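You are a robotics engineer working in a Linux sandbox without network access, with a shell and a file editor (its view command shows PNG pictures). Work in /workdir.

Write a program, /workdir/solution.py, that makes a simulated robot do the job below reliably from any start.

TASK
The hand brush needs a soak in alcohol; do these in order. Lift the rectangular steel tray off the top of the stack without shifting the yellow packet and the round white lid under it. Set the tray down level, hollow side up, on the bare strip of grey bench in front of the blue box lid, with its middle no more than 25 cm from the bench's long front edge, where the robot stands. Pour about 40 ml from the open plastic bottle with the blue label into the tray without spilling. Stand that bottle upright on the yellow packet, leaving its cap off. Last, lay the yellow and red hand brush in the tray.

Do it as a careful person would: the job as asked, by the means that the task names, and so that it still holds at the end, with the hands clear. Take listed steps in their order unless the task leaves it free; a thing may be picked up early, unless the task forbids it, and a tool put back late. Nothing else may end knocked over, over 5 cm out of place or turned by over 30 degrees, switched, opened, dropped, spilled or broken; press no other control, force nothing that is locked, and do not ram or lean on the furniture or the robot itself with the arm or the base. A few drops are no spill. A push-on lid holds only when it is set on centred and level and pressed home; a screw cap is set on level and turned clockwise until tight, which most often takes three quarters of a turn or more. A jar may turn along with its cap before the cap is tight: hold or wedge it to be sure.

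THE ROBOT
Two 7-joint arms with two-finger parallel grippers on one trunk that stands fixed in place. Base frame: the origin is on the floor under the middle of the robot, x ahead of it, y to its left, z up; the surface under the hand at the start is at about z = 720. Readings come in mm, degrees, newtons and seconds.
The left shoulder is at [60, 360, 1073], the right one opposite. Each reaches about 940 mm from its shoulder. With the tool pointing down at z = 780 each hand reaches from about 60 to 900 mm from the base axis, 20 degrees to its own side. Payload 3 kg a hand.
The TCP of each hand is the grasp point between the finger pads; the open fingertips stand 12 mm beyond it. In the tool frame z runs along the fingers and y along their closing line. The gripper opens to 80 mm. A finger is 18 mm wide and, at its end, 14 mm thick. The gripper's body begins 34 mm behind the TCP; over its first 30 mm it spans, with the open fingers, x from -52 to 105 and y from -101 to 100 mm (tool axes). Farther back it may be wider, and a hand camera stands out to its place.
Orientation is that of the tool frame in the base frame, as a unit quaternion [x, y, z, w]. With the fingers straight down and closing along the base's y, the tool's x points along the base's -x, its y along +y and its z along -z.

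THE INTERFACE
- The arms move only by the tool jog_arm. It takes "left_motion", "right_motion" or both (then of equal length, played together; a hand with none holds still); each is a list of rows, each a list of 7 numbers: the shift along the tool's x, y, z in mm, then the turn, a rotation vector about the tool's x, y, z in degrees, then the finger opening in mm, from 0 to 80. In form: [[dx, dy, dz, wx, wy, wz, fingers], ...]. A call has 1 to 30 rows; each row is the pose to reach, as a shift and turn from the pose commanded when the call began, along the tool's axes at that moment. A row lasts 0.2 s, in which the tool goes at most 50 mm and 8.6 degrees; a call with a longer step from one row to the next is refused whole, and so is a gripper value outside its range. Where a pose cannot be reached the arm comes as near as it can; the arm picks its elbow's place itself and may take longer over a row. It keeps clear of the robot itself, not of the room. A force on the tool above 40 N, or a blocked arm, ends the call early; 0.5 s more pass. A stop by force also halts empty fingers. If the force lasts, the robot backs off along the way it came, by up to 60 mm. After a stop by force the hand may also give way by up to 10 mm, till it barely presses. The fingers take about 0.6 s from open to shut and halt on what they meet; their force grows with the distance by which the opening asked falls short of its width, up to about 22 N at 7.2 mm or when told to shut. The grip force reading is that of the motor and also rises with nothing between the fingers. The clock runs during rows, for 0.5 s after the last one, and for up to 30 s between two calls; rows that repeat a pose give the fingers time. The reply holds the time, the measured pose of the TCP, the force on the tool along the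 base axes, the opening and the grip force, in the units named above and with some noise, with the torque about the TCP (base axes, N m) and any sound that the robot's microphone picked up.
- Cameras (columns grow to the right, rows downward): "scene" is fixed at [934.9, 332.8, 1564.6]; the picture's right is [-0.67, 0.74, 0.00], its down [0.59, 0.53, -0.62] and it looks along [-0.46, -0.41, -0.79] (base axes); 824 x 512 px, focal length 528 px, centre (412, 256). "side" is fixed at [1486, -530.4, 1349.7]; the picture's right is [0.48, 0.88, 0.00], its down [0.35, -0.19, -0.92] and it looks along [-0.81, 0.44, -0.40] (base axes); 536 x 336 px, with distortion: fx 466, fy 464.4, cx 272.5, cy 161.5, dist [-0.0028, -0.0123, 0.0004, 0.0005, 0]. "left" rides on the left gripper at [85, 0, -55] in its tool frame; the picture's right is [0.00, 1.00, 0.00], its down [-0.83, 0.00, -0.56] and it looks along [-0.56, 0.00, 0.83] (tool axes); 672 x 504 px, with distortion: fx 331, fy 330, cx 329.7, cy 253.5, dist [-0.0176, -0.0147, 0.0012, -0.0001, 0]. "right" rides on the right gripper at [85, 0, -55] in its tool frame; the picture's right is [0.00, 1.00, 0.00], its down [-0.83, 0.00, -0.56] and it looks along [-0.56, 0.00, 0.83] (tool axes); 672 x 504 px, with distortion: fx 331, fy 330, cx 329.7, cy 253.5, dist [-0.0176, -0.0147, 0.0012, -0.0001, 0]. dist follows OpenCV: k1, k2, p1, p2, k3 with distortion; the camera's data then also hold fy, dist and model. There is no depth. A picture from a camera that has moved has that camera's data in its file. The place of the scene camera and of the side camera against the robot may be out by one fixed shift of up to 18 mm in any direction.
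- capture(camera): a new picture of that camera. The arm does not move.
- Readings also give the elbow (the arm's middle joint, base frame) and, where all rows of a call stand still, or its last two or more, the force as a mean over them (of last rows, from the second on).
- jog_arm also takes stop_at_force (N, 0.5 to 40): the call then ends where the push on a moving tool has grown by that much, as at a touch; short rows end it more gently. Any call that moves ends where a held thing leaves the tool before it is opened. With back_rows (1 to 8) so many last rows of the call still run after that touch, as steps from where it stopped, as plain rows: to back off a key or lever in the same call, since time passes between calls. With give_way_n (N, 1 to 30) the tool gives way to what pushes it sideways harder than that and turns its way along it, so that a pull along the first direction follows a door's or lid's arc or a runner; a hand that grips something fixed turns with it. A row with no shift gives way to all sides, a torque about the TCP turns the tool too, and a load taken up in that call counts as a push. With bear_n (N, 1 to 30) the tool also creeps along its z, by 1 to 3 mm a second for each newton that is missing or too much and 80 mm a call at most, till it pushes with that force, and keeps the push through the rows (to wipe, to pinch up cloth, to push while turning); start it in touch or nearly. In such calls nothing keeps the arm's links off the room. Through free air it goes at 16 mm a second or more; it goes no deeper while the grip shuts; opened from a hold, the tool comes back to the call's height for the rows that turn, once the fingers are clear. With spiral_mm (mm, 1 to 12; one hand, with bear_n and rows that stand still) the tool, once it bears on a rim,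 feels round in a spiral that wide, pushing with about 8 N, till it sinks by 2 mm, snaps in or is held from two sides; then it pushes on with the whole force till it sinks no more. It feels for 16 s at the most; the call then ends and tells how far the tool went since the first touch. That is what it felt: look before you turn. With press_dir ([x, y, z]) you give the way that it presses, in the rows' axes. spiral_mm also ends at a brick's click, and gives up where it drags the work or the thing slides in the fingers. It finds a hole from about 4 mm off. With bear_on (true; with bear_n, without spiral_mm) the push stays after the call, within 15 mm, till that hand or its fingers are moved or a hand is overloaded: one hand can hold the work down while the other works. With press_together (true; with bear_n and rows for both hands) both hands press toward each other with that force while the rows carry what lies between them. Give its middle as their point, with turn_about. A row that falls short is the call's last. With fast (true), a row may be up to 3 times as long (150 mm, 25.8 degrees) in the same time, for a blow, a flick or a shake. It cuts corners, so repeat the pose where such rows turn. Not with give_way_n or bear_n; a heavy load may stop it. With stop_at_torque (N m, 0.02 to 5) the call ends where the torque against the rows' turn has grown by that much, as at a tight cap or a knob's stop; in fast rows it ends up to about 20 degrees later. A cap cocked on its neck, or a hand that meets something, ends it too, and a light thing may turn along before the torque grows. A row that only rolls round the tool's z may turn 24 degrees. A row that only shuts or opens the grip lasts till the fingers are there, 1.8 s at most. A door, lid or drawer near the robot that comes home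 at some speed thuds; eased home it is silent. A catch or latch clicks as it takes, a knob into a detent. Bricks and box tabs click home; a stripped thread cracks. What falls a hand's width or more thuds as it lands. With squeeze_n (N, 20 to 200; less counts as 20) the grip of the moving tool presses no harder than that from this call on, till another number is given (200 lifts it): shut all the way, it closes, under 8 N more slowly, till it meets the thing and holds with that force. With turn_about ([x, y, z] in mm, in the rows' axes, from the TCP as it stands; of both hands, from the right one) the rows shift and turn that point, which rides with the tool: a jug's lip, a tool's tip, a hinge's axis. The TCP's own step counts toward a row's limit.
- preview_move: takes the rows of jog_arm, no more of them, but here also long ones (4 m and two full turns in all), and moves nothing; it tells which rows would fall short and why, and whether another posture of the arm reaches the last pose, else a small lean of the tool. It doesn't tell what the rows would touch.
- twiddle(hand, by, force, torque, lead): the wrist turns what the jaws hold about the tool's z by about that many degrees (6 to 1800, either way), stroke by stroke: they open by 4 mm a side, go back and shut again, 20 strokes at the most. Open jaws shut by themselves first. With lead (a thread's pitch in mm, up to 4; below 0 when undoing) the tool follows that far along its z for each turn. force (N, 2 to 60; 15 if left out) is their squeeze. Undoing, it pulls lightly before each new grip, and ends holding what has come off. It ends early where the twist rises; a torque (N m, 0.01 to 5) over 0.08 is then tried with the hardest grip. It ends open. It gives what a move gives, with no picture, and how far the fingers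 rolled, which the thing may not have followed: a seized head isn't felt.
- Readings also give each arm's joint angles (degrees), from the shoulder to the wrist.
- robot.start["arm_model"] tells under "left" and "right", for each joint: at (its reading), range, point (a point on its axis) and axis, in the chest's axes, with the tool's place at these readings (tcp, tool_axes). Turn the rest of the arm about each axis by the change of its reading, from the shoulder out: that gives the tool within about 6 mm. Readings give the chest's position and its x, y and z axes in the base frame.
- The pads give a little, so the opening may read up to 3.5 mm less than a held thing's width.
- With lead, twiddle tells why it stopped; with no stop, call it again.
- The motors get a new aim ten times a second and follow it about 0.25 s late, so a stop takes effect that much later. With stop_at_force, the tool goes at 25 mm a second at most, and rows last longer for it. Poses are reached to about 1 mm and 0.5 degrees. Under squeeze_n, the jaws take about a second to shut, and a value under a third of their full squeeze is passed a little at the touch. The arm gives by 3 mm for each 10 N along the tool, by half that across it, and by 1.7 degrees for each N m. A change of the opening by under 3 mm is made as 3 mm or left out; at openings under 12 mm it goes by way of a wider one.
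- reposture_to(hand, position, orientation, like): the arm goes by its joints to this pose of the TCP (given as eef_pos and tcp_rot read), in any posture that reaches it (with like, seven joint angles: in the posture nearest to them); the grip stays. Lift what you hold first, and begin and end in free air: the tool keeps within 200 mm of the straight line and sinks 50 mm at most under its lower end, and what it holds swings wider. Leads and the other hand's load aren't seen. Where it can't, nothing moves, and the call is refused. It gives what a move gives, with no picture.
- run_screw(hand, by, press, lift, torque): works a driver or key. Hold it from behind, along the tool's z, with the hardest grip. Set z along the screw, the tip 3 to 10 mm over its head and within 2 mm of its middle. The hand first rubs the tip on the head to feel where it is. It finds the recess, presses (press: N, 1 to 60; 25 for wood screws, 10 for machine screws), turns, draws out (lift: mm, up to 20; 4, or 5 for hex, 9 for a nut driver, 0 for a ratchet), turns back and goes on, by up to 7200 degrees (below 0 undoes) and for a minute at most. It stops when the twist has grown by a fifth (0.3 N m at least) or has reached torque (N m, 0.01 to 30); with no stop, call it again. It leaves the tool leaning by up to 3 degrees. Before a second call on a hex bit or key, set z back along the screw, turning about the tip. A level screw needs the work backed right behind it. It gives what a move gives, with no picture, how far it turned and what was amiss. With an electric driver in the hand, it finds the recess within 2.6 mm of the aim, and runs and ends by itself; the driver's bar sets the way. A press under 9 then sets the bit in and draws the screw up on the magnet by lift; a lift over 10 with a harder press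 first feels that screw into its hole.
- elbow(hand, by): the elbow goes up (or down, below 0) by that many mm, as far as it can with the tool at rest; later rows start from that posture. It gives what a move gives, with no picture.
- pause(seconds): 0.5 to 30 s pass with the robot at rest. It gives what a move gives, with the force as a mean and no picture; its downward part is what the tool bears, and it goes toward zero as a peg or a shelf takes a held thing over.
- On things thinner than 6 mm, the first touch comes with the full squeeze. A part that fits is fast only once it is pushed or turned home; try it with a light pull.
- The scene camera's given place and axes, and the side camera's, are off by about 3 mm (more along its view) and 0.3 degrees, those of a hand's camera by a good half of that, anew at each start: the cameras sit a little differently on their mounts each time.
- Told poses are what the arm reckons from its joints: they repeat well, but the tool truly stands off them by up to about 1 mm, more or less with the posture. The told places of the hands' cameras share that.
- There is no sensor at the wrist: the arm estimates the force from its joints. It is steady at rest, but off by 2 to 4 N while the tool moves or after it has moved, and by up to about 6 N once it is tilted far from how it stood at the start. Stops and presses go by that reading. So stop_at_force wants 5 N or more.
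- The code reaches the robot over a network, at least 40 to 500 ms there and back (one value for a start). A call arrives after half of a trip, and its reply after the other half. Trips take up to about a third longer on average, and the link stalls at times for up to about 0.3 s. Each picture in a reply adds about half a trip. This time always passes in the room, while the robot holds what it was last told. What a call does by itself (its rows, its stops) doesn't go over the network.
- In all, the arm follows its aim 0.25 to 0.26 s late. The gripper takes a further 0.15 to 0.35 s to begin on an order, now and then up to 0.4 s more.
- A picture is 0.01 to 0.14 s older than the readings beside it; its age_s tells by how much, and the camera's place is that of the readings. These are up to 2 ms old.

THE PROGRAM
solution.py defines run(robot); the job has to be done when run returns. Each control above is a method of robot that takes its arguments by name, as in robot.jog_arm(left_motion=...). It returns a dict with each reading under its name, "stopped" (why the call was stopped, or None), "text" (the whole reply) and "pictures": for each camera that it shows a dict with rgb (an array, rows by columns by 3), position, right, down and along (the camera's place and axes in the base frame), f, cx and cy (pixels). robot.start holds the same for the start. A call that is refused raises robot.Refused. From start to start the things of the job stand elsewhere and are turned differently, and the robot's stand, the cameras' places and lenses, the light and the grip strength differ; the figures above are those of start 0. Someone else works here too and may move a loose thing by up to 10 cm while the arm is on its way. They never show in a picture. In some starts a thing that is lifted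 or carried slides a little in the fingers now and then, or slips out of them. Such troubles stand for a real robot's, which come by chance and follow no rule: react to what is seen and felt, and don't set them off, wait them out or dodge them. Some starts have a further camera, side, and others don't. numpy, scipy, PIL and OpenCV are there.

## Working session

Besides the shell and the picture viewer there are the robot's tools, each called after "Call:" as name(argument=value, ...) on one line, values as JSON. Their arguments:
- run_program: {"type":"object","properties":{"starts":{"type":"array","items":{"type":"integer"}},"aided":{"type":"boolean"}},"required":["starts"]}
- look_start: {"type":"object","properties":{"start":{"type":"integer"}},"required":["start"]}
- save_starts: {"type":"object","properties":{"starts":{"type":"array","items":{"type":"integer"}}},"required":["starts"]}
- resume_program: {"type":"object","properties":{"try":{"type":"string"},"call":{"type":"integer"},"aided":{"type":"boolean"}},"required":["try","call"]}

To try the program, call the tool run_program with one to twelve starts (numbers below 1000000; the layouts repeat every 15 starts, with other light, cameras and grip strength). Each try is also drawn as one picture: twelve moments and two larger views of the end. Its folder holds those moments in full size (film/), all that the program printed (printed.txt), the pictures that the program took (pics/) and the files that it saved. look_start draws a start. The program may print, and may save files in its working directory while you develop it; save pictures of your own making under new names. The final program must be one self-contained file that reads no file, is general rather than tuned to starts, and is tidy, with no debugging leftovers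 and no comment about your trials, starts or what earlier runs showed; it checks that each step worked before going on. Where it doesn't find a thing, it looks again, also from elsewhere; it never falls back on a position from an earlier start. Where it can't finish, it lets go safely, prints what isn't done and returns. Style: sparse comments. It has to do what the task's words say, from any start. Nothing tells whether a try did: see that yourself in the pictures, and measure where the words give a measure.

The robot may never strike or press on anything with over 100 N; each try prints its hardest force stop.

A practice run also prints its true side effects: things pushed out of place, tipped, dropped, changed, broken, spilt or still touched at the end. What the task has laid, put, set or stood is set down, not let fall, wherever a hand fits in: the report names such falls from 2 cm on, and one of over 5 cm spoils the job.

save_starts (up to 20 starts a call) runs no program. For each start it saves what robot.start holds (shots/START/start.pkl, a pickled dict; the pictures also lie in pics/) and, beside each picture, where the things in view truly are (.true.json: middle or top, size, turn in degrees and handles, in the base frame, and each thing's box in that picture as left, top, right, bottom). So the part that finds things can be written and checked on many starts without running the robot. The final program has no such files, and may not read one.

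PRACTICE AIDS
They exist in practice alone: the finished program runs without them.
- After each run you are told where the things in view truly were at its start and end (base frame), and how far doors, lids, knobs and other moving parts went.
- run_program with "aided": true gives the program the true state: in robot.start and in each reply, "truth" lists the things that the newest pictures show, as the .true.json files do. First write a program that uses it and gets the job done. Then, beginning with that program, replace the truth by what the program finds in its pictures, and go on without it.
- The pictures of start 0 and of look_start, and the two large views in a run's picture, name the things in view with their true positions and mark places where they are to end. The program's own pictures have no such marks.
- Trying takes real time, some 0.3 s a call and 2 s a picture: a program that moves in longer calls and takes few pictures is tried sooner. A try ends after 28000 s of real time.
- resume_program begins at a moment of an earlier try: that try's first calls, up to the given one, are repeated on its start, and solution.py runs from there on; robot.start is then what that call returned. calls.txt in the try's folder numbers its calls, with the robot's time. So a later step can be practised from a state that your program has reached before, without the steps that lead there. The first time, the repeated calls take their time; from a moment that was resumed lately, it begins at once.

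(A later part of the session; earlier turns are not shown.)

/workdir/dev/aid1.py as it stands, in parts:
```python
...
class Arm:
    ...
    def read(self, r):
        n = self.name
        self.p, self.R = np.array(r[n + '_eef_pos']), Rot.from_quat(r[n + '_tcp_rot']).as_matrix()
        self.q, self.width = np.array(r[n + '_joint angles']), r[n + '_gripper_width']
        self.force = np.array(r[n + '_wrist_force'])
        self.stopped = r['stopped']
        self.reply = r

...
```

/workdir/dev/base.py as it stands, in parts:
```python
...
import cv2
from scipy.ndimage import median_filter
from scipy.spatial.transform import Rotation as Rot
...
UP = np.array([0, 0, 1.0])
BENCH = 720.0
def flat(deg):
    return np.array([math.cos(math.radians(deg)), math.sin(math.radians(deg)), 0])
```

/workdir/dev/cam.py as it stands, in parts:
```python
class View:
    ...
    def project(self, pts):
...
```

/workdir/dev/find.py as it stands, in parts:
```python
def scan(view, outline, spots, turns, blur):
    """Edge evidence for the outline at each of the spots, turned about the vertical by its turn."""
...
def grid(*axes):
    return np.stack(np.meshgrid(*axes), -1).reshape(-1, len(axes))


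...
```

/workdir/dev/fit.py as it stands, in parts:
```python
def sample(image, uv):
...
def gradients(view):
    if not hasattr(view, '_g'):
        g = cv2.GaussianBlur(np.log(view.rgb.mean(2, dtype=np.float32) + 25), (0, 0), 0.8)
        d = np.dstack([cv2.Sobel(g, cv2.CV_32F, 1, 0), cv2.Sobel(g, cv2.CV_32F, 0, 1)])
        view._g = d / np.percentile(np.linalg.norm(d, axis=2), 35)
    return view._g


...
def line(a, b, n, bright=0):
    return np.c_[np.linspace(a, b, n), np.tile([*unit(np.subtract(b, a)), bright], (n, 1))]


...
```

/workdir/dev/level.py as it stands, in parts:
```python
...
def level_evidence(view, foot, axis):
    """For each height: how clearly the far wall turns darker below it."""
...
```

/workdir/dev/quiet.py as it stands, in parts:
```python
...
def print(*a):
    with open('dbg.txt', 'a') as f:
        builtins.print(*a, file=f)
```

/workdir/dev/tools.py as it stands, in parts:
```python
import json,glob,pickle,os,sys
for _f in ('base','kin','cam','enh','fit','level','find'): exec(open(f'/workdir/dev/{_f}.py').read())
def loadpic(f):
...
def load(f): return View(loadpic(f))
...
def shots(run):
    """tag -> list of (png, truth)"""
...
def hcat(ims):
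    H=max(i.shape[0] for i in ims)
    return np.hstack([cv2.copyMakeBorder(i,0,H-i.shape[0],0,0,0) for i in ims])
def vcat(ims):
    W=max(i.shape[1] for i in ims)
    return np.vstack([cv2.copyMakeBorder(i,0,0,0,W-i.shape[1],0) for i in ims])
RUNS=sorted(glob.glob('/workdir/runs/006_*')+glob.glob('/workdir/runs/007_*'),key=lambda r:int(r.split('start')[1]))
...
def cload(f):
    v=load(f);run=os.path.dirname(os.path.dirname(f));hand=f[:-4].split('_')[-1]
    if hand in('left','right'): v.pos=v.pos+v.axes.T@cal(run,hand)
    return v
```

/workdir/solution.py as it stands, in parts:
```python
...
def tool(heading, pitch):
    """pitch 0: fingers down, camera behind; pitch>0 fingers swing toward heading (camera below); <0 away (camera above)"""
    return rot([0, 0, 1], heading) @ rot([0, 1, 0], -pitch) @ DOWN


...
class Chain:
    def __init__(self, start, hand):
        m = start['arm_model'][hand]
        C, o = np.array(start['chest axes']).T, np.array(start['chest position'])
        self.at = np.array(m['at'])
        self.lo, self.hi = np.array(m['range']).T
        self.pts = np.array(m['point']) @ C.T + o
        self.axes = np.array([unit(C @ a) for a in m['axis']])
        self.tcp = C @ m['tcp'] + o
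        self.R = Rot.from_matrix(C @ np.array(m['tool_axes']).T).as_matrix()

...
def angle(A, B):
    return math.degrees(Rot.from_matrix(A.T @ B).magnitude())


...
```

View /workdir/v/a.png

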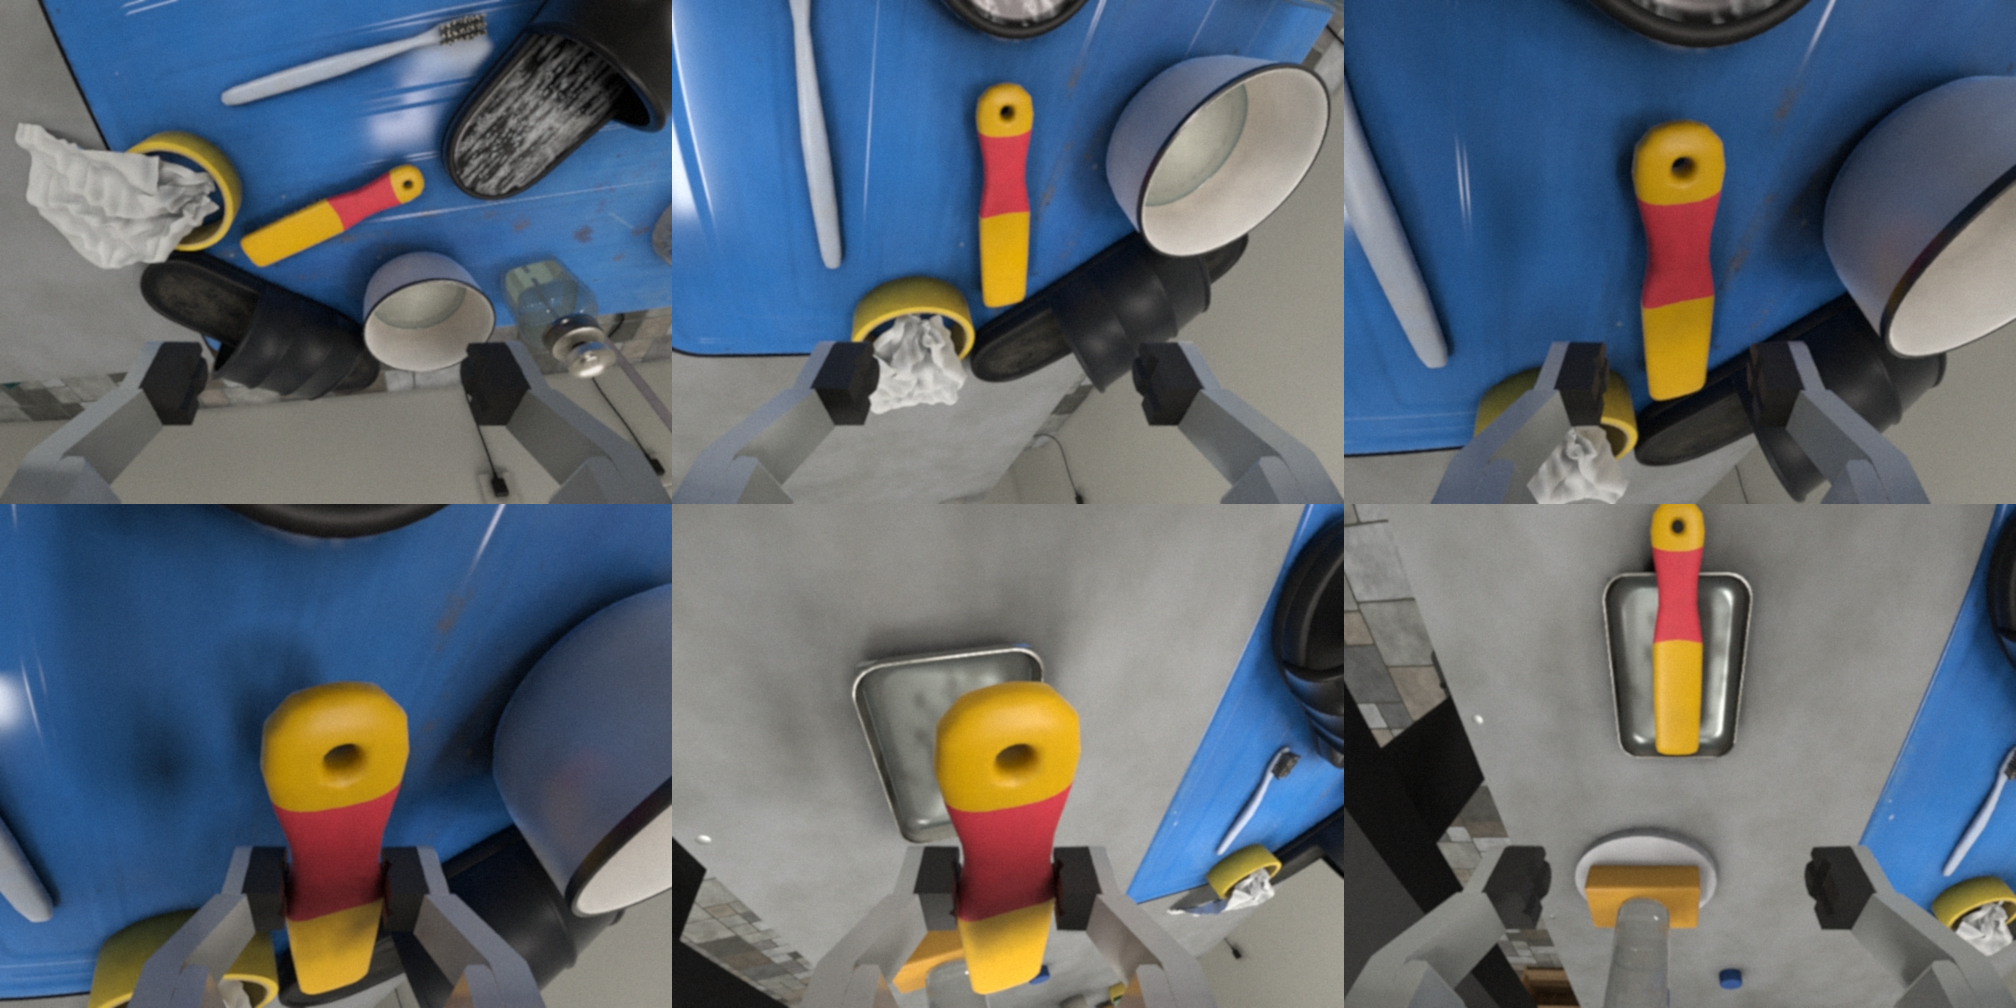

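```bash
cd /workdir; cat > dev/colour.py <<'E'


def colours(view):
    rgb = cv2.GaussianBlur(view.rgb.astype(np.float32), (0, 0), 0.8) + 8
    plain = rgb[np.ptp(rgb, axis=2) < 0.25 * rgb.max(2)]
    r, g, b = np.moveaxis(rgb / np.median(plain, 0), 2, 0)
    return dict(red=(r > 1.75 * g) & (r > 1.4 * b) & (r > 0.4) & (g < 1.35 * b),
                yellow=(g > 1.35 * b) & (r > 1.7 * b) & (r > g) & (r > 0.3),
                blue=(b > 1.6 * r) & (b > 1.15 * g) & (b > 0.3))


def patches(view, names, z, centre, reach, step=1.0):
    """Connected patches of these colours, as points on the level z; the largest comes first."""
    masks = colours(view)
    span = np.arange(-reach, reach, step)
    spots = grid(centre[0] + span, centre[1] + span, [z])
    mask = sample(np.any([masks[n] for n in names], 0).astype(np.float32), view.project(spots)) > 0.5
    count, labels, stats, _ = cv2.connectedComponentsWithStats(mask.reshape(len(span), -1).astype(np.uint8))
    order = 1 + np.argsort(-stats[1:, 4])
    return [spots[labels.ravel() == k] for k in order[:8] if stats[k, 4] * step ** 2 > 250]


def find_packet(view, near):
    for pts in patches(view, ['yellow'], PACKET_TOP - 15, near, 180, 1.5):
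        centre, size, _ = cv2.minAreaRect(pts[:, :2].astype(np.float32))
        if 70 < min(size) < 135 and 105 < max(size) < 160:
            return np.array([*centre, PACKET_TOP])


def find_brush(view, near, reach, z):
    """The brush's middle and the direction of its head, if its red grip were at height z."""
    step = max(1.0, reach / 200)
    warm = patches(view, ['red', 'yellow'], z, near, reach, step)
    for red in patches(view, ['red'], z, near, reach, step):
        grip = red.mean(0)
        pts, near_by = red, np.vstack(warm) - grip
        for _ in range(3):
            axis = np.linalg.svd(pts - pts.mean(0), full_matrices=False)[2][0]
            axis *= np.sign((near_by[np.abs(near_by @ np.cross(UP, axis)) < 22] @ axis).clip(-110, 110).sum())
            s = near_by @ axis
            pts = near_by[(np.abs(near_by @ np.cross(UP, axis)) < 22) & (s > -62) & (s < 108)]
        s = pts @ axis
        if 600 < len(red) * step ** 2 < 2800 and np.ptp(s) > 115 and len(pts) > 1.6 * len(red):
            return grip, axis, len(red) * step ** 2, s.min(), s.max(), len(pts) / len(red)


def find_edge(views, stack):
    """A point on the bench's front edge beside the stack, and the edge's turn against the y axis."""
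    edge = line([0, -300, 0], [0, 300, 0], 60)
    poses = grid(np.arange(stack[0] - 330, stack[0] - 85, 2.0), [stack[1]], [BENCH], np.arange(-20, 20, 0.5))
    score = sum(scan(v, edge, poses[:, :3], poses[:, 3], 1.5) for v in views)
    return poses[score.argmax()], score.max() / len(views), score[np.abs(poses[:, 0] - poses[score.argmax(), 0]) > 15].max() / len(views)
E
echo "PACKET_TOP = 762.0" >> dev/base.py
sed -i "s/'level','find')/'level','find','colour')/" dev/tools.py
cat > /tmp/m2.py <<'E'
exec(open('/workdir/dev/tools.py').read())
P=pickle.load(open('/tmp/poses.pkl','rb'))
for r in RUNS:
    s=shots(r);V={t:cload(s[t][-1][0]) for t in ('L1','L2','R1','R2','T6','H1','H2','H3','H9','B1')};T=s['L2'][0][1]
    pk=np.array(T['packet']['centre'])
    e,a,b=find_edge([V[t] for t in ('L1','L2','R1','R2')],pk)
    print(r[-2:],'edge',e[0]-pk[0],e[3],round(a,2),round(b,2),'packet',[None if (p:=find_packet(V[t],pk)) is None else np.round(p-pk,0)[:2].tolist() for t in ('T6','H9','B1')])
    o=[]
    for t in ('L1','H1','H2','H3','H9'):
        B=s[t][-1][1]['brush'] if t=='H9' else T['brush'];c=np.array(B['centre']);a=flat(B['yaw'])
        f=find_brush(V[t],c+[20,20,0],400 if t=='L1' else 160,745 if t=='H9' else 739)
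        if f is None: o.append(t+' none');continue
        d=f[0]-c
        o.append(f"{t} {d@a:.0f} {d@np.cross(UP,a):.1f} {math.degrees(math.atan2(np.cross(a,f[1])[2],a@f[1])):.0f}° A{f[2]:.0f} {f[3]:.0f} {f[4]:.0f} {f[5]:.1f}")
    print('    ',' | '.join(o))
    ev=sum(level_evidence(load(P[r][t][0]),P[r][t][1],P[r][t][2][:,2]) for t in ('B0','B1','B2','B3','B5'))/5
    k=ev.argmax();m=(np.abs(HEIGHTS-HEIGHTS[k])>4);lab=np.abs(HEIGHTS-88.5)<2.5
    print('     level',HEIGHTS[k],round(ev[k],2),'label',round(ev[lab].max(),2),HEIGHTS[lab][ev[lab].argmax()],'other',round(ev[m&~lab].max(),2),HEIGHTS[m&~lab][ev[m&~lab].argmax()])
E
python3 /tmp/m2.py
```

```text
t0 edge -140.0 0.0 0.49 0.36 packet [[-3.0, -3.0], [-3.0, -2.0], [2.0, 2.0]]
     L1 -30 -2.6 0° A1392 -47 108 3.8 | H1 -29 -1.5 0° A1221 -47 108 3.7 | H2 -27 -1.5 0° A1190 -49 108 3.8 | H3 -25 -1.2 1° A1234 -51 108 3.7 | H9 -30 -1.0 0° A1176 -47 107 3.8
     level 60.5 2.17 label 0.29 89.25 other 0.47 31.5
t1 edge -140.0 0.0 0.61 0.39 packet [[-2.0, -2.0], [-2.0, -3.0], [28.0, 6.0]]
     L1 -32 -3.9 -1° A1512 -46 108 3.7 | H1 -32 -1.0 0° A1218 -47 108 3.7 | H2 -31 -0.5 0° A1173 -49 107 3.7 | H3 -29 -0.2 1° A1206 -50 108 3.7 | H9 -31 -0.1 -0° A1168 -46 108 3.8
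     level 78.5 1.59 label 0.64 89.25 other 0.4 103.75
t3 edge -140.0 0.0 0.59 0.38 packet [[-2.0, -3.0], [-2.0, -5.0], [-5.0, 10.0]]
     L1 -30 -2.4 0° A1436 -46 108 3.7 | H1 -30 -0.7 0° A1225 -46 108 3.7 | H2 -29 -0.9 1° A1201 -49 108 3.7 | H3 -28 -0.8 1° A1211 -51 108 3.8 | H9 -29 -0.0 0° A1182 -47 107 3.8
     level 77.0 1.53 label 0.0 90.75 other 0.44 71.25
t4 edge -140.0 0.0 0.56 0.33 packet [[-2.0, -4.0], [-3.0, -4.0], [-23.0, 9.0]]
     L1 -29 -2.5 -1° A1416 -46 108 3.8 | H1 -30 -0.3 0° A1216 -46 108 3.7 | H2 -28 0.0 0° A1195 -49 108 3.8 | H3 -26 0.2 0° A1227 -51 108 3.7 | H9 -30 -0.1 0° A1187 -47 107 3.8
     level 59.75 2.02 label 0.58 89.5 other 0.31 70.5
t5 edge -140.0 0.0 0.52 0.39 packet [[-2.0, -4.0], [-2.0, -4.0], [-4.0, 10.0]]
     L1 -32 -1.6 1° A1428 -47 108 3.7 | H1 -31 -0.8 0° A1227 -47 108 3.7 | H2 -28 -0.3 1° A1212 -49 108 3.7 | H3 -27 -0.3 1° A1230 -51 108 3.7 | H9 -31 -0.6 0° A1184 -47 108 3.8
     level 60.75 2.25 label 1.26 89.25 other 0.6 32.5
t6 edge -138.0 0.0 0.6 0.43 packet [[-2.0, -2.0], [-2.0, -2.0], None]
     L1 -29 -0.3 -0° A1404 -46 108 3.7 | H1 -31 0.1 -0° A1218 -47 108 3.7 | H2 -28 -0.1 0° A1191 -49 108 3.7 | H3 -27 -0.1 0° A1207 -51 108 3.7 | H9 -31 0.8 -0° A1191 -47 108 3.8
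     level 76.5 1.62 label 0.16 86.5 other 0.38 20.75
t7 edge -140.0 0.0 0.51 0.32 packet [[-2.0, -4.0], [-2.0, -6.0], [-5.0, 1.0]]
     L1 -29 -2.4 0° A1420 -47 108 3.7 | H1 -30 0.2 0° A1224 -47 108 3.7 | H2 -28 -0.3 0° A1186 -49 108 3.8 | H3 -27 -0.5 1° A1197 -50 108 3.7 | H9 -29 1.1 0° A1201 -47 108 3.8
     level 57.5 1.57 label 0.7 88.75 other 0.41 12.5
t8 edge -140.0 0.0 0.62 0.4 packet [[-2.0, -3.0], [-2.0, -2.0], [19.0, 7.0]]
     L1 -28 -1.2 -1° A1508 -47 108 3.8 | H1 -31 0.7 0° A1229 -47 108 3.7 | H2 -29 0.8 0° A1205 -49 108 3.8 | H3 -27 0.8 0° A1251 -51 108 3.7 | H9 -32 1.2 0° A1181 -45 107 3.8
     level 77.0 1.87 label 0.1 89.75 other 0.51 19.25
t9 edge -142.0 0.0 0.57 0.31 packet [[-2.0, -2.0], [-2.0, -1.0], [2.0, 15.0]]
     L1 -33 -6.1 -0° A1480 -46 108 3.7 | H1 -32 -1.9 0° A1216 -47 108 3.7 | H2 -30 -0.5 1° A1183 -49 108 3.8 | H3 -28 -0.5 1° A1223 -51 108 3.7 | H9 -31 -1.0 0° A1195 -47 107 3.8
     level 60.75 2.06 label 0.17 88.5 other 0.31 17.5
10 edge -140.0 0.0 0.53 0.33 packet [[-3.0, -2.0], [-3.0, -4.0], [-1.0, 10.0]]
     L1 -31 -2.4 -0° A1472 -47 108 3.6 | H1 -31 -0.7 0° A1223 -47 108 3.7 | H2 -30 -1.0 0° A1181 -49 108 3.8 | H3 -28 -0.3 0° A1222 -51 108 3.7 | H9 -31 -0.6 -0° A1186 -44 108 3.7
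     level 67.75 2.0 label 0.57 88.25 other 0.23 18.0
11 edge -140.0 0.0 0.57 0.38 packet [[-2.0, -3.0], [-2.0, -4.0], [2.0, 5.0]]
     L1 -30 -4.3 0° A1416 -47 108 3.7 | H1 -31 -0.5 0° A1227 -46 108 3.7 | H2 -29 0.4 0° A1186 -49 108 3.8 | H3 -27 0.6 1° A1230 -51 108 3.7 | H9 -30 1.0 -0° A1179 -47 108 3.8
     level 88.25 1.39 label 1.39 88.25 other 0.71 74.5
12 edge -140.0 0.0 0.54 0.32 packet [[-2.0, -3.0], [-3.0, -3.0], [14.0, 8.0]]
     L1 -29 -1.2 1° A1388 -47 108 3.8 | H1 -31 -0.6 0° A1215 -47 108 3.7 | H2 -30 -0.2 0° A1175 -49 108 3.8 | H3 -28 0.1 1° A1230 -51 108 3.7 | H9 -31 0.2 0° A1180 -46 107 3.8
     level 71.5 2.21 label 0.68 89.75 other 0.41 18.0
13 edge -140.0 0.0 0.57 0.35 packet [[-3.0, -3.0], [-3.0, -4.0], [2.0, 1.0]]
     L1 -30 -4.4 0° A1440 -46 108 3.7 | H1 -30 -1.3 0° A1222 -46 108 3.7 | H2 -29 -1.4 0° A1185 -49 108 3.8 | H3 -27 -1.2 0° A1208 -51 108 3.7 | H9 -29 -1.2 0° A1187 -45 108 3.8
     level 59.0 1.53 label 0.09 86.25 other 0.3 82.25
```

```bash
cd /workdir; cat > /tmp/m3.py <<'E'
exec(open('/workdir/dev/tools.py').read())
P=pickle.load(open('/tmp/poses.pkl','rb'))
rows=[]
for r in (RUNS[7],RUNS[8],RUNS[10],RUNS[11]):
    ims=[]
    for t in ('B0','B1','B2','B3','B5','B7','B8','J0','C3'):
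        if t not in P[r]: continue
        f,foot,Rb,_=P[r][t];v=load(f)
        e=v.pos-foot;a0=math.degrees(math.atan2(e[1],e[0]))+180
        A=np.radians(a0+np.linspace(-90,90,210));h=np.arange(105,20,-1/3)
        d=np.c_[np.cos(A),np.sin(A),0*A]*25.7
        pts=foot+d[None]+h[:,None,None]*(Rb[:,2]/Rb[2,2])
        g=sample(v.rgb.mean(2,dtype=np.float32),v.project(pts))
        im=np.clip((g-np.median(g))*4+128,0,255).astype(np.uint8);im=cv2.cvtColor(im,cv2.COLOR_GRAY2BGR);im[:,:2]=(255,0,0)
        for z in range(30,105,10): im[int((105-z)*3),:8]=(0,0,255) if z==50 else (0,255,0)
        cv2.putText(im,t,(8,12),0,.45,(0,0,255),1);ims.append(im)
    row=hcat(ims);cv2.putText(row,r[-2:],(60,12),0,.45,(0,255,255),1);rows.append(row)
cv2.imwrite('/workdir/v/a.png',vcat(rows))
E
python3 /tmp/m3.py
```

```text
(no output)
```

View /workdir/v/a.png

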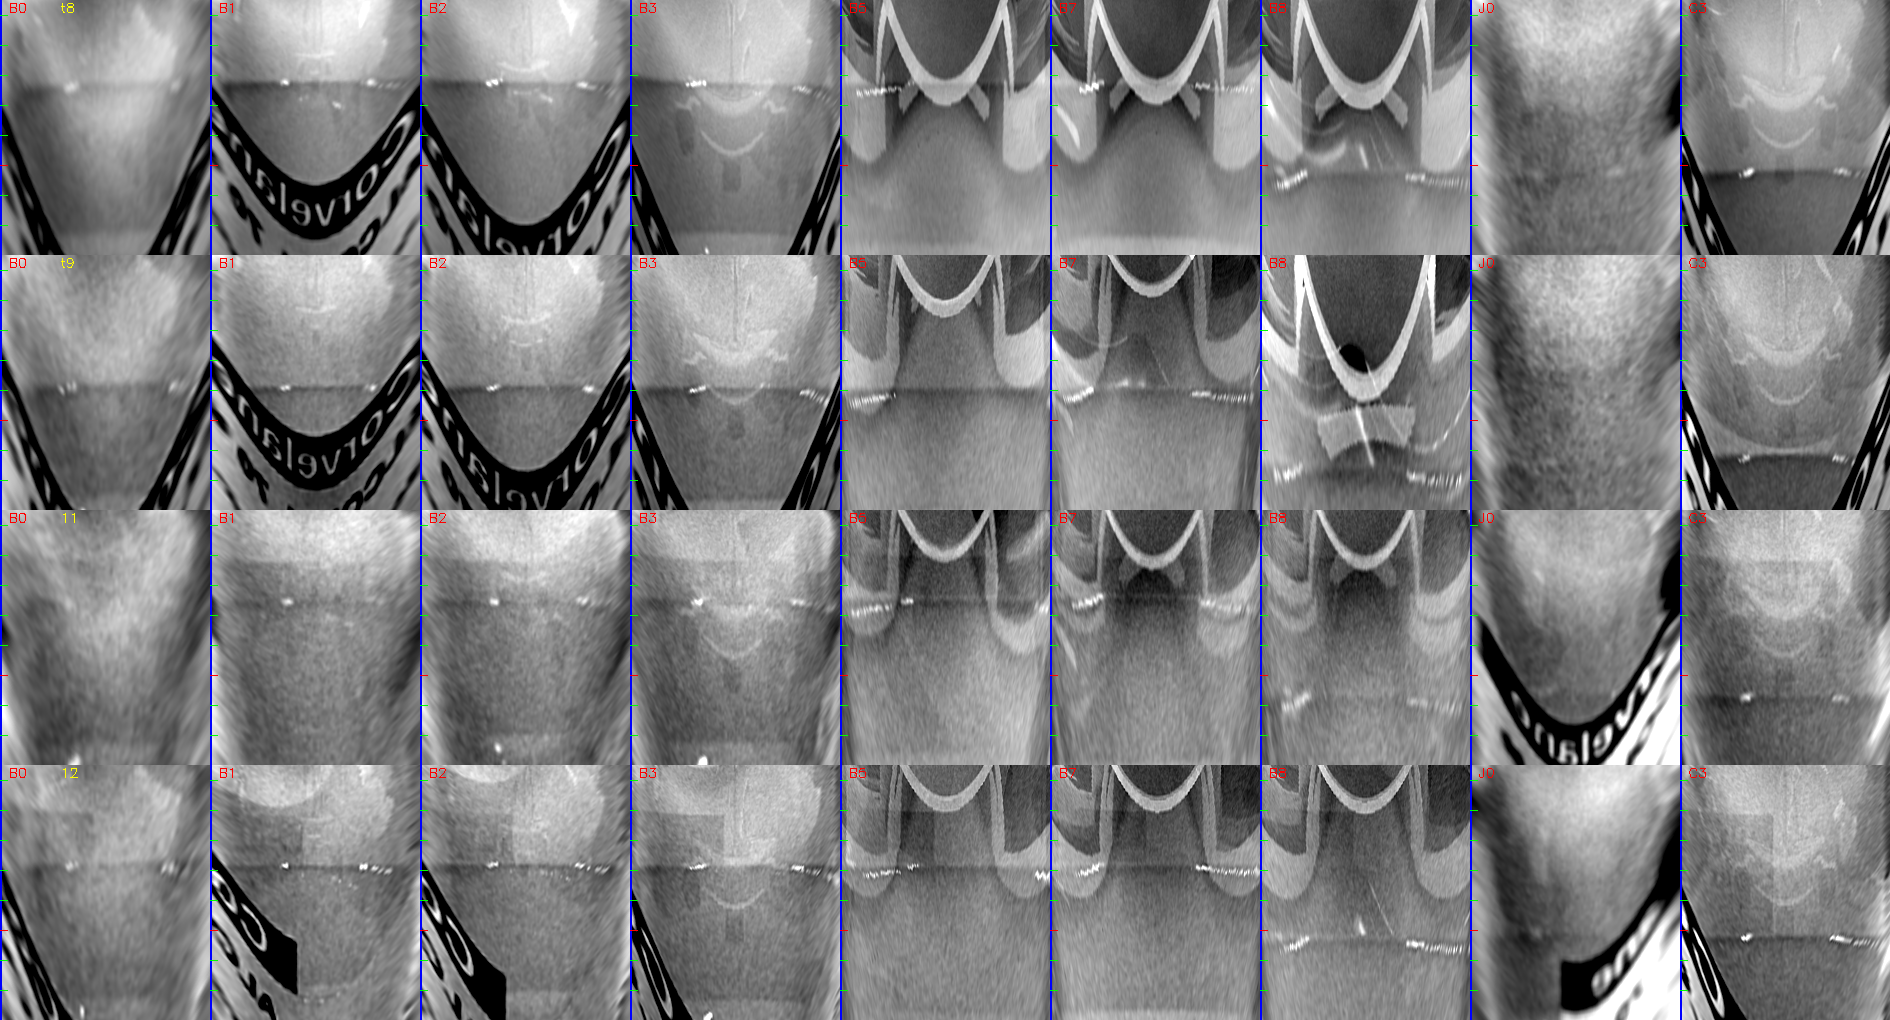

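```bash
cd /workdir; cat > dev/level.py <<'E'


HEIGHTS = np.arange(12, 104, 0.25)


def level_signs(view, foot, axis):
    """For each height on the bottle's far wall: how clearly it turns darker below, and how much it glints."""
    e = view.pos - foot
    turns = np.linspace(-85, 85, 171)
    wall = arc(25.7, 0, math.degrees(math.atan2(e[1], e[0])) + 180 + turns)
    uv = view.project(foot + wall[:, :3] + HEIGHTS[:, None, None] * axis / axis[2])
    t = np.gradient(uv, axis=1)
    n = np.dstack([-t[..., 1], t[..., 0]]) / np.linalg.norm(t, axis=2, keepdims=True)
    n *= np.sign((n * np.gradient(uv, axis=0)).sum(2, keepdims=True))
    darker = np.clip((sample(gradients(view), uv) * n).sum(2), -2, 3)
    rows, columns = np.mgrid[:len(HEIGHTS), :len(turns)].astype(np.float32)
    step = np.max([cv2.remap(darker, columns, rows + np.float32(s * turns / 55), cv2.INTER_LINEAR)[:, 30:-30].mean(1)
                   for s in range(-6, 7, 2)], 0)
    grey = cv2.GaussianBlur(view.rgb.mean(2, dtype=np.float32), (0, 0), 0.6)
    ground = sample(cv2.morphologyEx(grey, cv2.MORPH_OPEN, np.ones((5, 5), np.uint8)), uv)
    bright = sample(grey, uv) - ground
    plain = cv2.erode(ground, np.ones((21, 9), np.uint8)) > 0.75 * np.median(ground)
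    sparks = np.clip((bright - 3 * np.median(bright) - 5) / 12, 0, 1) * plain
    glint = gaussian_filter1d(sparks.mean(1), 4)
    return np.array([step - median_filter(step, 49), np.tanh(np.roll(glint - median_filter(glint, 81), 3) / 0.05)])
E
sed -i 's/import median_filter/import gaussian_filter1d, median_filter/' dev/base.py
cat > /tmp/m2.py <<'E'
exec(open('/workdir/dev/tools.py').read())
P=pickle.load(open('/tmp/poses.pkl','rb'))
def rep(e):
    k=e.argmax();m=(np.abs(HEIGHTS-HEIGHTS[k])>4)
    return f'{HEIGHTS[k]:5.1f} {e[k]:.1f}/{e[m].max():.1f}@{HEIGHTS[m][e[m].argmax()]:3.0f}'
for r in RUNS:
    o=[]
    for tags in (('B0','B1','B2','B3','B5'),('B7',),('B8',),('C1','C2','C3')):
        st,gl=np.mean([level_signs(load(P[r][t][0]),P[r][t][1],P[r][t][2][:,2]) for t in tags],0)
        st[np.abs(HEIGHTS-88.8)<2.5]*=0.4
        o.append(rep(gl)+'  '+rep(st+2*gl))
    print(r[-2:],' | '.join(o))
E
python3 /tmp/m2.py
```

```text
t0  61.5 0.7/0.3@ 12   60.8 3.3/0.8@ 31 |  59.5 0.9/0.3@ 85   60.5 4.5/0.9@ 12 |  45.8 0.9/0.3@ 86   46.2 3.9/1.3@ 12 |  47.8 0.7/0.5@ 12   47.2 3.1/0.8@ 12
t1  78.8 0.5/0.1@ 15   78.8 2.5/0.4@104 |  78.0 0.9/0.1@ 86   77.8 3.5/1.1@ 12 |  39.0 0.8/0.6@ 53   39.8 3.5/1.6@ 52 |  12.8 0.5/0.3@ 42   41.8 2.0/1.8@ 13
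t3  74.5 0.8/0.5@ 70   76.5 2.2/1.6@ 71 |  76.0 0.9/0.1@ 99   75.8 3.2/0.7@ 63 |  54.2 0.6/0.6@ 47   47.2 2.4/1.2@ 54 |  49.8 0.5/0.4@ 12   49.5 2.5/0.8@104
t4  59.0 0.4/0.1@ 20   59.5 2.9/0.3@ 88 |  58.5 0.9/0.2@ 88   58.2 3.8/0.8@ 82 |  47.0 1.0/0.2@ 51   48.2 3.8/1.2@ 12 |  50.0 0.5/0.2@ 12   49.2 3.1/0.7@ 12
t5  61.2 0.5/0.4@ 19   61.0 3.2/0.9@ 19 |  59.5 0.8/0.2@ 55   61.0 4.3/1.2@ 57 |  44.8 0.9/0.1@ 49   45.5 4.5/1.2@ 83 |  47.5 0.6/0.3@ 13   46.5 2.7/1.1@ 14
t6  22.2 0.3/0.3@ 77   76.5 2.1/0.9@ 21 |  76.2 0.9/0.0@ 61   76.5 3.8/0.5@ 18 |  44.2 0.6/0.4@ 56   44.5 2.7/1.1@ 54 |  12.5 0.2/0.2@104   46.2 1.6/0.6@ 23
t7  53.2 0.6/0.2@ 49   57.2 1.8/1.1@ 53 |  56.2 0.9/0.1@ 98   55.8 3.2/0.7@ 90 |  43.0 0.5/0.1@ 52   43.2 1.8/0.7@ 12 |  12.8 0.4/0.4@ 45   44.5 2.3/1.5@ 13
t8  78.0 0.4/0.1@ 47   77.0 2.7/0.5@ 19 |  77.0 1.0/0.1@ 64   76.0 2.3/1.1@ 12 |  46.5 0.8/0.4@ 54   46.2 2.9/1.9@ 70 |  48.5 0.6/0.2@ 12   48.0 2.8/0.9@ 12
t9  61.5 0.3/0.2@ 50   60.8 2.7/0.5@ 50 |  59.2 0.9/0.5@ 64   59.5 3.8/1.3@ 12 |  31.8 0.8/0.3@ 52   32.0 2.5/1.1@ 59 |  12.5 0.4/0.3@104   38.0 1.5/0.8@ 12
10  65.8 0.4/0.4@ 13   67.8 2.5/1.0@ 13 |  66.5 1.0/0.3@ 91   66.5 4.2/0.8@ 89 |  47.5 0.9/0.7@ 52   48.0 3.4/1.5@ 52 |  49.8 0.5/0.4@ 15   49.0 3.0/1.0@ 15
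11  75.2 0.5/0.3@ 21   74.8 1.6/0.8@ 20 |  75.5 0.8/0.1@ 90   75.0 2.9/0.5@ 12 |  42.5 0.7/0.1@ 38   42.0 2.7/0.7@ 12 |  12.8 0.6/0.5@ 44   42.5 2.8/2.0@ 13
12  72.0 0.5/0.2@ 22   71.8 3.2/0.4@ 18 |  71.2 0.9/0.2@102   71.5 4.0/0.7@ 92 |  46.0 0.9/0.2@ 50   46.8 3.4/1.4@ 12 |  48.8 0.7/0.2@ 32   48.0 3.2/0.6@ 31
13  59.0 0.3/0.2@ 15   59.0 2.2/0.5@ 15 |  58.2 0.8/0.2@ 70   58.0 3.1/0.9@ 82 |  58.5 0.9/0.4@ 63   57.2 4.6/0.5@ 36 |  60.0 0.4/0.2@ 13   59.0 2.9/0.7@ 23
```

```bash
cd /workdir; cat > /tmp/m2.py <<'E'
exec(open('/workdir/dev/tools.py').read())
def volume(tilt):
    z = np.arange(1.5, 150, 0.25)
    r = np.interp(z, *PROFILE.T) - 1.25
    d = np.clip(((150 - z) / math.tan(math.radians(tilt)) - r[-1]) / r, -1, 1)
    return (r * r * (np.arcsin(d) + d * np.sqrt(1 - d * d) + np.pi / 2)).sum() * 0.25e-3
A=np.pi*25.65**2/1000
print(A)
for t in np.arange(76,92,1.): print(t,round(volume(t),1),round(volume(t)/A+1.5,1),round(46.2-4.05*(t-86),1))
s=pickle.load(open('/workdir/shots/0/start.pkl','rb'))
print(s['arm_model']['left']['range'],s['arm_model']['right']['range'],s.keys())
E
python3 /tmp/m2.py; grep -A3 "P86" runs/007_start9/dbg.txt runs/006_start1/dbg.txt | cut -c1-170; grep -B1 -A8 "shot J1" runs/007_start9/dbg.txt | cut -c1-200
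```

```text
2.0669244926314305
76.0 176.7 87.0 86.7
77.0 168.3 82.9 82.6
78.0 159.5 78.6 78.6
79.0 150.3 74.2 74.6
80.0 140.9 69.7 70.5
81.0 131.4 65.1 66.4
82.0 121.8 60.4 62.4
83.0 112.1 55.7 58.4
84.0 102.5 51.1 54.3
85.0 92.9 46.4 50.2
86.0 83.5 41.9 46.2
87.0 74.2 37.4 42.2
88.0 65.1 33.0 38.1
89.0 56.3 28.7 34.1
90.0 47.8 24.6 30.0
91.0 39.7 20.7 26.0
[[-164.0, 164.0], [-99.0, 99.0], [-164.0, 164.0], [6.0, 174.0], [-164.0, 164.0], [-33.0, 179.0], [-209.0, 119.0]] [[-164.0, 164.0], [-99.0, 99.0], [-164.0, 164.0], [6.0, 174.0], [-164.0, 164.0], [-33.0, 179.0], [-209.0, 119.0]] dict_keys(['stopped', 'text', 'time', 'left_eef_pos', 'left_tcp_rot', 'left_wrist_force', 'left_torque', 'left_gripper_width', 'left_gripper_force', 'left_joint angles', 'left_elbow', 'right_eef_pos', 'right_tcp_rot', 'right_wrist_force', 'right_torque', 'right_gripper_width', 'right_gripper_force', 'right_joint angles', 'right_elbow', 'chest position', 'chest axes', 'pictures', 'arm_model'])
runs/007_start9/dbg.txt:  shot P86
runs/007_start9/dbg.txt-END 86.2416605396818
runs/007_start9/dbg.txt-  shot P
runs/007_start9/dbg.txt-107 right [480. 267. 873.] d=[-0.3  0.5  1.1] a=0.5 q=[28. 59. 21. 76. 66. 66. 52.] F=[2.5 2.4 2.6] w=53.0 
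113 left [434. 393. 932.] d=[ 0.1 -0.6 -0.7] a=0.3 q=[ -10.  -15.   -1.  160.   40.   39. -114.] F=[0.5 1.  1.6] w=79.4 
  shot J1
114 left [ 480.  500. 1020.] d=[ 0.7  0.3 -0.6] a=0.3 q=[ -20.  -14.    1.  142.    1.   52. -109.] F=[ 0.   1.5 -2.6] w=79.4 
117 right [431.  46. 874.] d=[-1.   0.2  0.9] a=0.5 q=[  8.  29.  22. 128.  86.  63.  26.] F=[2.9 0.6 2.2] w=53.0 
118 right [431.  46. 857.] d=[-1.2  0.7  1.2] a=0.3 q=[  9.  31.  22. 127.  86.  63.  24.] F=[3.3 0.8 3.5] w=53.0 
120 right [431.  46. 841.] d=[-0.4  0.5 14. ] a=0.5 q=[  9.  32.  22. 127.  86.  63.  24.] F=[2.5 2.3 4.6] w=53.0 NOT OK stopped in row 5 (right hand): the force on the tool changed by as much as was 
122 right [431.  46. 855.] d=[0. 0. 0.] a=0.2 q=[  9.  32.  22. 127.  86.  63.  24.] F=[2.4 2.2 3.8] w=80.0 
   moved alcohol refill bottle [430.0, 47.0, 837.0] 23.0 0
  shot C4
123 right [452. -10. 854.] d=[-0.6  0.3 -0.1] a=0.3 q=[  4.  31.  18. 128.  80.  68.  25.] F=[ 2.5 -0.2  4.9] w=80.0 grep: runs/006_start1/dbg.txt: No such file or directory
```

```bash
mkdir -p /workdir/src; cd /workdir; cat > src/main.py <<'E'
"""Takes the tray off the stack, pours alcohol into it, stands the bottle on the packet and lays the brush in."""
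import math

import cv2
import numpy as np
from scipy.ndimage import gaussian_filter1d, median_filter
from scipy.spatial.transform import Rotation as Rot

UP = np.array([0, 0, 1.0])
BENCH = 720.0
PACKET_TOP = BENCH + 42
RIM_HEIGHT = 17
BRUSH_GRIP_HEIGHT = 19
DOSE_ML = 40

# The bottle's outer radius over its height.
PROFILE = np.array([[0, 24], [3, 26.9], [105, 26.9], [122, 22], [132.3, 14], [150, 14]])
WALL = 1.25
ML_PER_MM = math.pi * (26.9 - WALL) ** 2 / 1000
LEVELS = np.arange(12, 110, 0.25)
LABEL_TOP = 88.8


class Failed(Exception):
    pass


class Dropped(Failed):
    pass


# ---------------------------------------------------------------- geometry

def unit(v):
    return np.asarray(v, float) / np.linalg.norm(v)


def flat(degrees):
    return np.array([math.cos(math.radians(degrees)), math.sin(math.radians(degrees)), 0])


def bearing(v):
    return np.degrees(np.arctan2(v[..., 1], v[..., 0]))


def at_height(p, z):
    return np.array([p[0], p[1], z], float)


def apart(a, b):
    return math.hypot(a[0] - b[0], a[1] - b[1])


def wrapped(degrees, period=360):
    return (degrees + period / 2) % period - period / 2


def rot(axis, degrees):
    return Rot.from_rotvec(unit(axis) * degrees, degrees=True).as_matrix()


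def tilt_of(R):
    return math.degrees(math.acos(min(1, R[2, 2])))


def grid(*axes):
    return np.stack(np.meshgrid(*axes), -1).reshape(-1, len(axes))


def downward(heading, swing=0):
    """Fingers down and swung toward the heading; the camera looks that way."""
    return rot(UP, heading) @ rot([0, 1, 0], -swing) @ np.diag([-1, 1, -1])


def sideways(heading, dip):
    """Fingers toward the heading, with the camera on top."""
    return downward(heading + 180, dip - 90)


def looking(eye, target):
    d = unit(np.subtract(target, eye))
    R = sideways(bearing(d), -math.degrees(math.asin(d[2])) - 34)
    return eye - R @ [85, 0, -55], R


def hand_gap(p, R, opening, points):
    """Least distance from the points to the fingers and the gripper's body."""
    d = (points - p) @ R
    half = opening / 2 + 16
    boxes = ([-10, -half, -34], [10, half, 12]), ([-52, -101, -250], [105, 101, -34])
    return min(np.linalg.norm(np.maximum(np.maximum(lo - d, d - hi), 0), axis=1).min() for lo, hi in boxes)


# ---------------------------------------------------------------- pictures

def sample(image, uv):
    count = uv.size // 2
    rows = np.zeros((-(-count // 1024) * 1024, 2), np.float32)
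    rows[:count] = uv.reshape(-1, 2)
    values = cv2.remap(image, rows.reshape(-1, 1024, 2), None, cv2.INTER_CUBIC)
    return values.reshape(len(rows), -1)[:count].reshape(uv.shape[:-1] + image.shape[2:])


class View:
    def __init__(self, picture):
        self.rgb = np.asarray(picture['rgb'], np.float32)
        self.axes = np.array([picture['right'], picture['down'], picture['along']], float)
        self.pos = np.array(picture['position'], float)
        self.focal = np.array([picture['f'], picture.get('fy', picture['f'])], float)
        self.centre = np.array([picture['cx'], picture['cy']], float)
        self.dist = picture.get('dist', [0] * 5)
        self.grey = self.rgb.mean(2)
        smooth = cv2.GaussianBlur(np.log(self.grey + 25), (0, 0), 0.8)
        slopes = np.dstack([cv2.Sobel(smooth, cv2.CV_32F, 1, 0), cv2.Sobel(smooth, cv2.CV_32F, 0, 1)])
        # In units of the picture's grain.
        self.slopes = slopes / max(np.percentile(np.linalg.norm(slopes, axis=2), 35), 0.005)

    def project(self, points):
        q = (points - self.pos) @ self.axes.T
        x, y = (np.clip(q[..., i] / np.maximum(q[..., 2], 1e-3), -1.6, 1.6) for i in (0, 1))
        k1, k2, p1, p2, k3 = self.dist
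        r2 = x * x + y * y
        gain = 1 + r2 * (k1 + r2 * (k2 + r2 * k3))
        u = x * gain + 2 * p1 * x * y + p2 * (r2 + 2 * x * x)
        v = y * gain + 2 * p2 * x * y + p1 * (r2 + 2 * y * y)
        return np.stack([u, v], -1) * self.focal + self.centre

    def coloured(self, names):
        rgb = cv2.GaussianBlur(self.rgb, (0, 0), 0.8) + 8
        neutral = np.median(rgb[np.ptp(rgb, axis=2) < 0.3 * rgb.max(2)], 0)
        r, g, b = np.moveaxis(rgb / neutral, 2, 0)
        masks = dict(red=(r > 1.75 * g) & (r > 1.4 * b) & (g < 1.35 * b) & (r > 0.4),
                     yellow=(g > 1.35 * b) & (r > 1.7 * b) & (r > g) & (r > 0.3),
                     blue=(b > 1.6 * r) & (b > 1.15 * g) & (b > 0.3))
        return np.any([masks[name] for name in names], 0).astype(np.float32)

    def patches(self, names, centre, reach, step):
        """The largest patches of these colours, as points on the level of the centre."""
        span = np.arange(-reach, reach, step)
        spots = centre + grid(span, span, [0])
        mask = sample(self.coloured(names), self.project(spots)).reshape(len(span), -1) > 0.5
        _, labels, stats, _ = cv2.connectedComponentsWithStats(mask.astype(np.uint8))
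        largest = 1 + np.argsort(-stats[1:, 4])[:10]
        return [spots[labels.ravel() == k] for k in largest if stats[k, 4] * step ** 2 > 200]


# ---------------------------------------------------------------- outlines
# Rows of point, tangent and the brighter side (1 right, -1 left, 0 either).

def line(a, b, count, bright=0):
    return np.c_[np.linspace(a, b, count), np.tile([*unit(np.subtract(b, a)), bright], (count, 1))]


def arc(radius, z, degrees, bright=0):
    c, s = np.cos(np.radians(degrees)), np.sin(np.radians(degrees))
    return np.c_[radius * c, radius * s, np.full_like(c, z), -s, c, np.zeros_like(c), np.full_like(c, bright)]


def placed(outline, p, R=np.eye(3)):
    return np.c_[outline[:, :3] @ R.T + p, outline[:, 3:6] @ R.T, outline[:, 6]]


def rim_outline(length, width, corner):
    a, b = length / 2 - corner, width / 2 - corner
    quarters = [np.vstack([line([x + corner, -y, 0], [x + corner, y, 0], int(y / 3), 1),
                           placed(arc(corner, 0, [22.5, 45, 67.5], 1), [x, y, 0])]) for x, y in ((a, b), (b, a)) * 2]
    return np.vstack([placed(quarter, 0, rot(UP, 90 * k)) for k, quarter in enumerate(quarters)])


RIM = rim_outline(126.4, 86.5, 12.5)
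OPEN_PADS = np.vstack([line(np.multiply(a, [1, s, 1]), np.multiply(b, [1, s, 1]), 7, -s) for s in (1, -1) for a, b in (
    ((9, 43, 9.6), (9, 47, 9.6)), ((9, 49, 7), (9, 49, -4)),
    ((7, 47.35, -6), (-7, 47.35, -6)), ((-9, 46, -4.9), (-9, 42, -4.9)))])


def bottle_outline(eye, lowest=8):
    """Mouth and silhouette of an upright bottle at the origin, as seen from the eye."""
    ring = np.arange(-66, 294, 12.0)
    parts = [arc(12.65, 150, ring, 1), arc(13.95, 150, ring[:12], -1), arc(13.95, 150, ring[12:])]
    z, r = PROFILE.T
    slope = np.diff(r) / np.diff(z)
    for i in range(1, len(slope)):
        below, above = np.degrees(np.arccos(np.clip(
            (r[i] + slope[i - 1:i + 1] * (eye[2] - z[i])) / math.hypot(eye[0], eye[1]), -1, 1)))
        for side in (1, -1):
            parts.append(arc(r[i], z[i], side * np.arange(below + 3, above, 6.0)))
            if 0 < above < 180:
                ends = [r[k] * flat(side * above) + z[k] * UP for k in (i, i + 1)]
                parts.append(line(*ends, int(z[i + 1] - z[i]) // 3 + 2)[1:-1])
    outline = np.vstack(parts)
    return placed(outline[outline[:, 2] > lowest], 0, rot(UP, bearing(eye)))


def standing_bottle(foot, view, guess):
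    return placed(bottle_outline(view.pos - guess), foot)


def tray_pose(x):
    return x[:3], Rot.from_euler('ZYX', x[3:], degrees=True).as_matrix()


# ---------------------------------------------------------------- fitting

def normals(view, outline):
    uv = view.project(outline[:, :3])
    t = view.project(outline[:, :3] + 0.1 * outline[:, 3:6]) - uv
    t /= np.linalg.norm(t, axis=1, keepdims=True) + 1e-9
    return uv, np.c_[-t[:, 1], t[:, 0]]


def edge_table(view, outline, reach, faint):
    """For each point and each quarter pixel across the outline: how clear an edge peaks there, from 0 to 1."""
    uv, n = normals(view, outline)
    g = sample(view.slopes, uv[:, None] + np.arange(-4 * reach, 4 * reach + 1)[:, None] / 4 * n[:, None])
    across = g[..., 0] * n[:, :1] + g[..., 1] * n[:, 1:]
    along = np.abs(g[..., 0] * n[:, 1:] - g[..., 1] * n[:, :1])
    across = np.where(outline[:, 6:] == 0, np.abs(across), across * outline[:, 6:])
    peak = across >= cv2.dilate(across, np.ones((1, 9), np.uint8))
    return peak * np.maximum(across - 1.5 * along, 0) / (np.abs(across) + faint)


def support(view, outline, faint=4):
    return float(edge_table(view, outline, 2, faint)[:, 4:-4].max(1).mean())


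def snap(views, model, x, spread, rounds=4, faint=4):
    """Fits x so that the outline model(x, view, guess) lies on edges; gives x and its support."""
    rng = np.random.default_rng(0)
    x = np.array(x, float)
    for k in range(rounds):
        sigma = np.array(spread) * 0.4 ** k
        outlines = [model(x, view, x) for view in views]
        blocks = []
        for view, outline in zip(views, outlines):
            uv, n = normals(view, outline)
            nudged = [view.project(model(x + d / 20, view, x)[:, :3]) for d in np.diag(sigma)]
            blocks.append(20 * ((nudged - uv) * n).sum(2).T)
        J = np.vstack(blocks)
        reach = int(np.clip(3 * np.percentile(np.linalg.norm(J, axis=1), 90), 5, 120))
        table = np.vstack([edge_table(view, outline, reach, faint) for view, outline in zip(views, outlines)])
        table[:, [0, -1]] = 0
        mean, cov = np.zeros(len(x)), np.eye(len(x))
        for i in range(10):
            blur = 4 * max(0.6, 0.15 * np.sqrt(np.median((J @ cov * J).sum(1))))
            smooth = np.minimum(cv2.GaussianBlur(table, (0, 1), blur) * blur * 2.5, 1)
            tries = np.vstack([mean, rng.multivariate_normal(mean, cov, 400 if i else 3000)])
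            columns = np.clip((tries @ J.T + reach) * 4 + 0.5, 0, 8 * reach).astype(int)
            best = tries[np.argsort(-smooth[np.arange(len(J)), columns].sum(1))[:25]]
            cov = 0.75 * np.cov(best.T, bias=True) + 0.2 * cov
            mean = best[0] if i < 6 else best.mean(0)
        x = x + mean * sigma
    return x, np.mean([support(view, model(x, view, x), faint) for view in views])


def scan(view, outline, spots, turns, slack):
    """Edge evidence for the outline at each spot and turn, blurred by slack millimetres."""
    g = (view.slopes @ [1, 1j]) ** 2
    g /= np.abs(g) + 25
    blur = slack * view.focal[0] / np.linalg.norm(spots.mean(0) - view.pos)
    field = cv2.GaussianBlur(np.dstack([g.real, g.imag]).astype(np.float32), (0, 0), blur)

    def seen(points, part):
        xy = np.exp(1j * np.radians(turns[part, None])) * (points[:, :2] @ [1, 1j])
        return view.project(spots[part, None] + np.dstack([xy.real, xy.imag, np.broadcast_to(points[:, 2], xy.shape)]))

    scores = []
    for part in np.array_split(np.arange(len(spots)), len(spots) // 5000 + 1):
        uv = seen(outline[:, :3], part)
        direction = np.angle((seen(outline[:, :3] + outline[:, 3:6], part) - uv) @ [1, 1j])
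        scores.append(-(sample(field, uv) @ [1, 1j] * np.exp(-2j * direction)).real.mean(1))
    return np.concatenate(scores)


def peaks(poses, score, count, distance):
    for _ in range(count):
        best = poses[score.argmax()]
        yield best
        score = np.where(np.linalg.norm(poses - best, axis=1) > distance, score, -np.inf)


# ---------------------------------------------------------------- finding things

def find_tray(views, near, reach, heights):
    """Middle and axes of the tray's rim."""
    span = np.arange(-reach, reach, 5.0)
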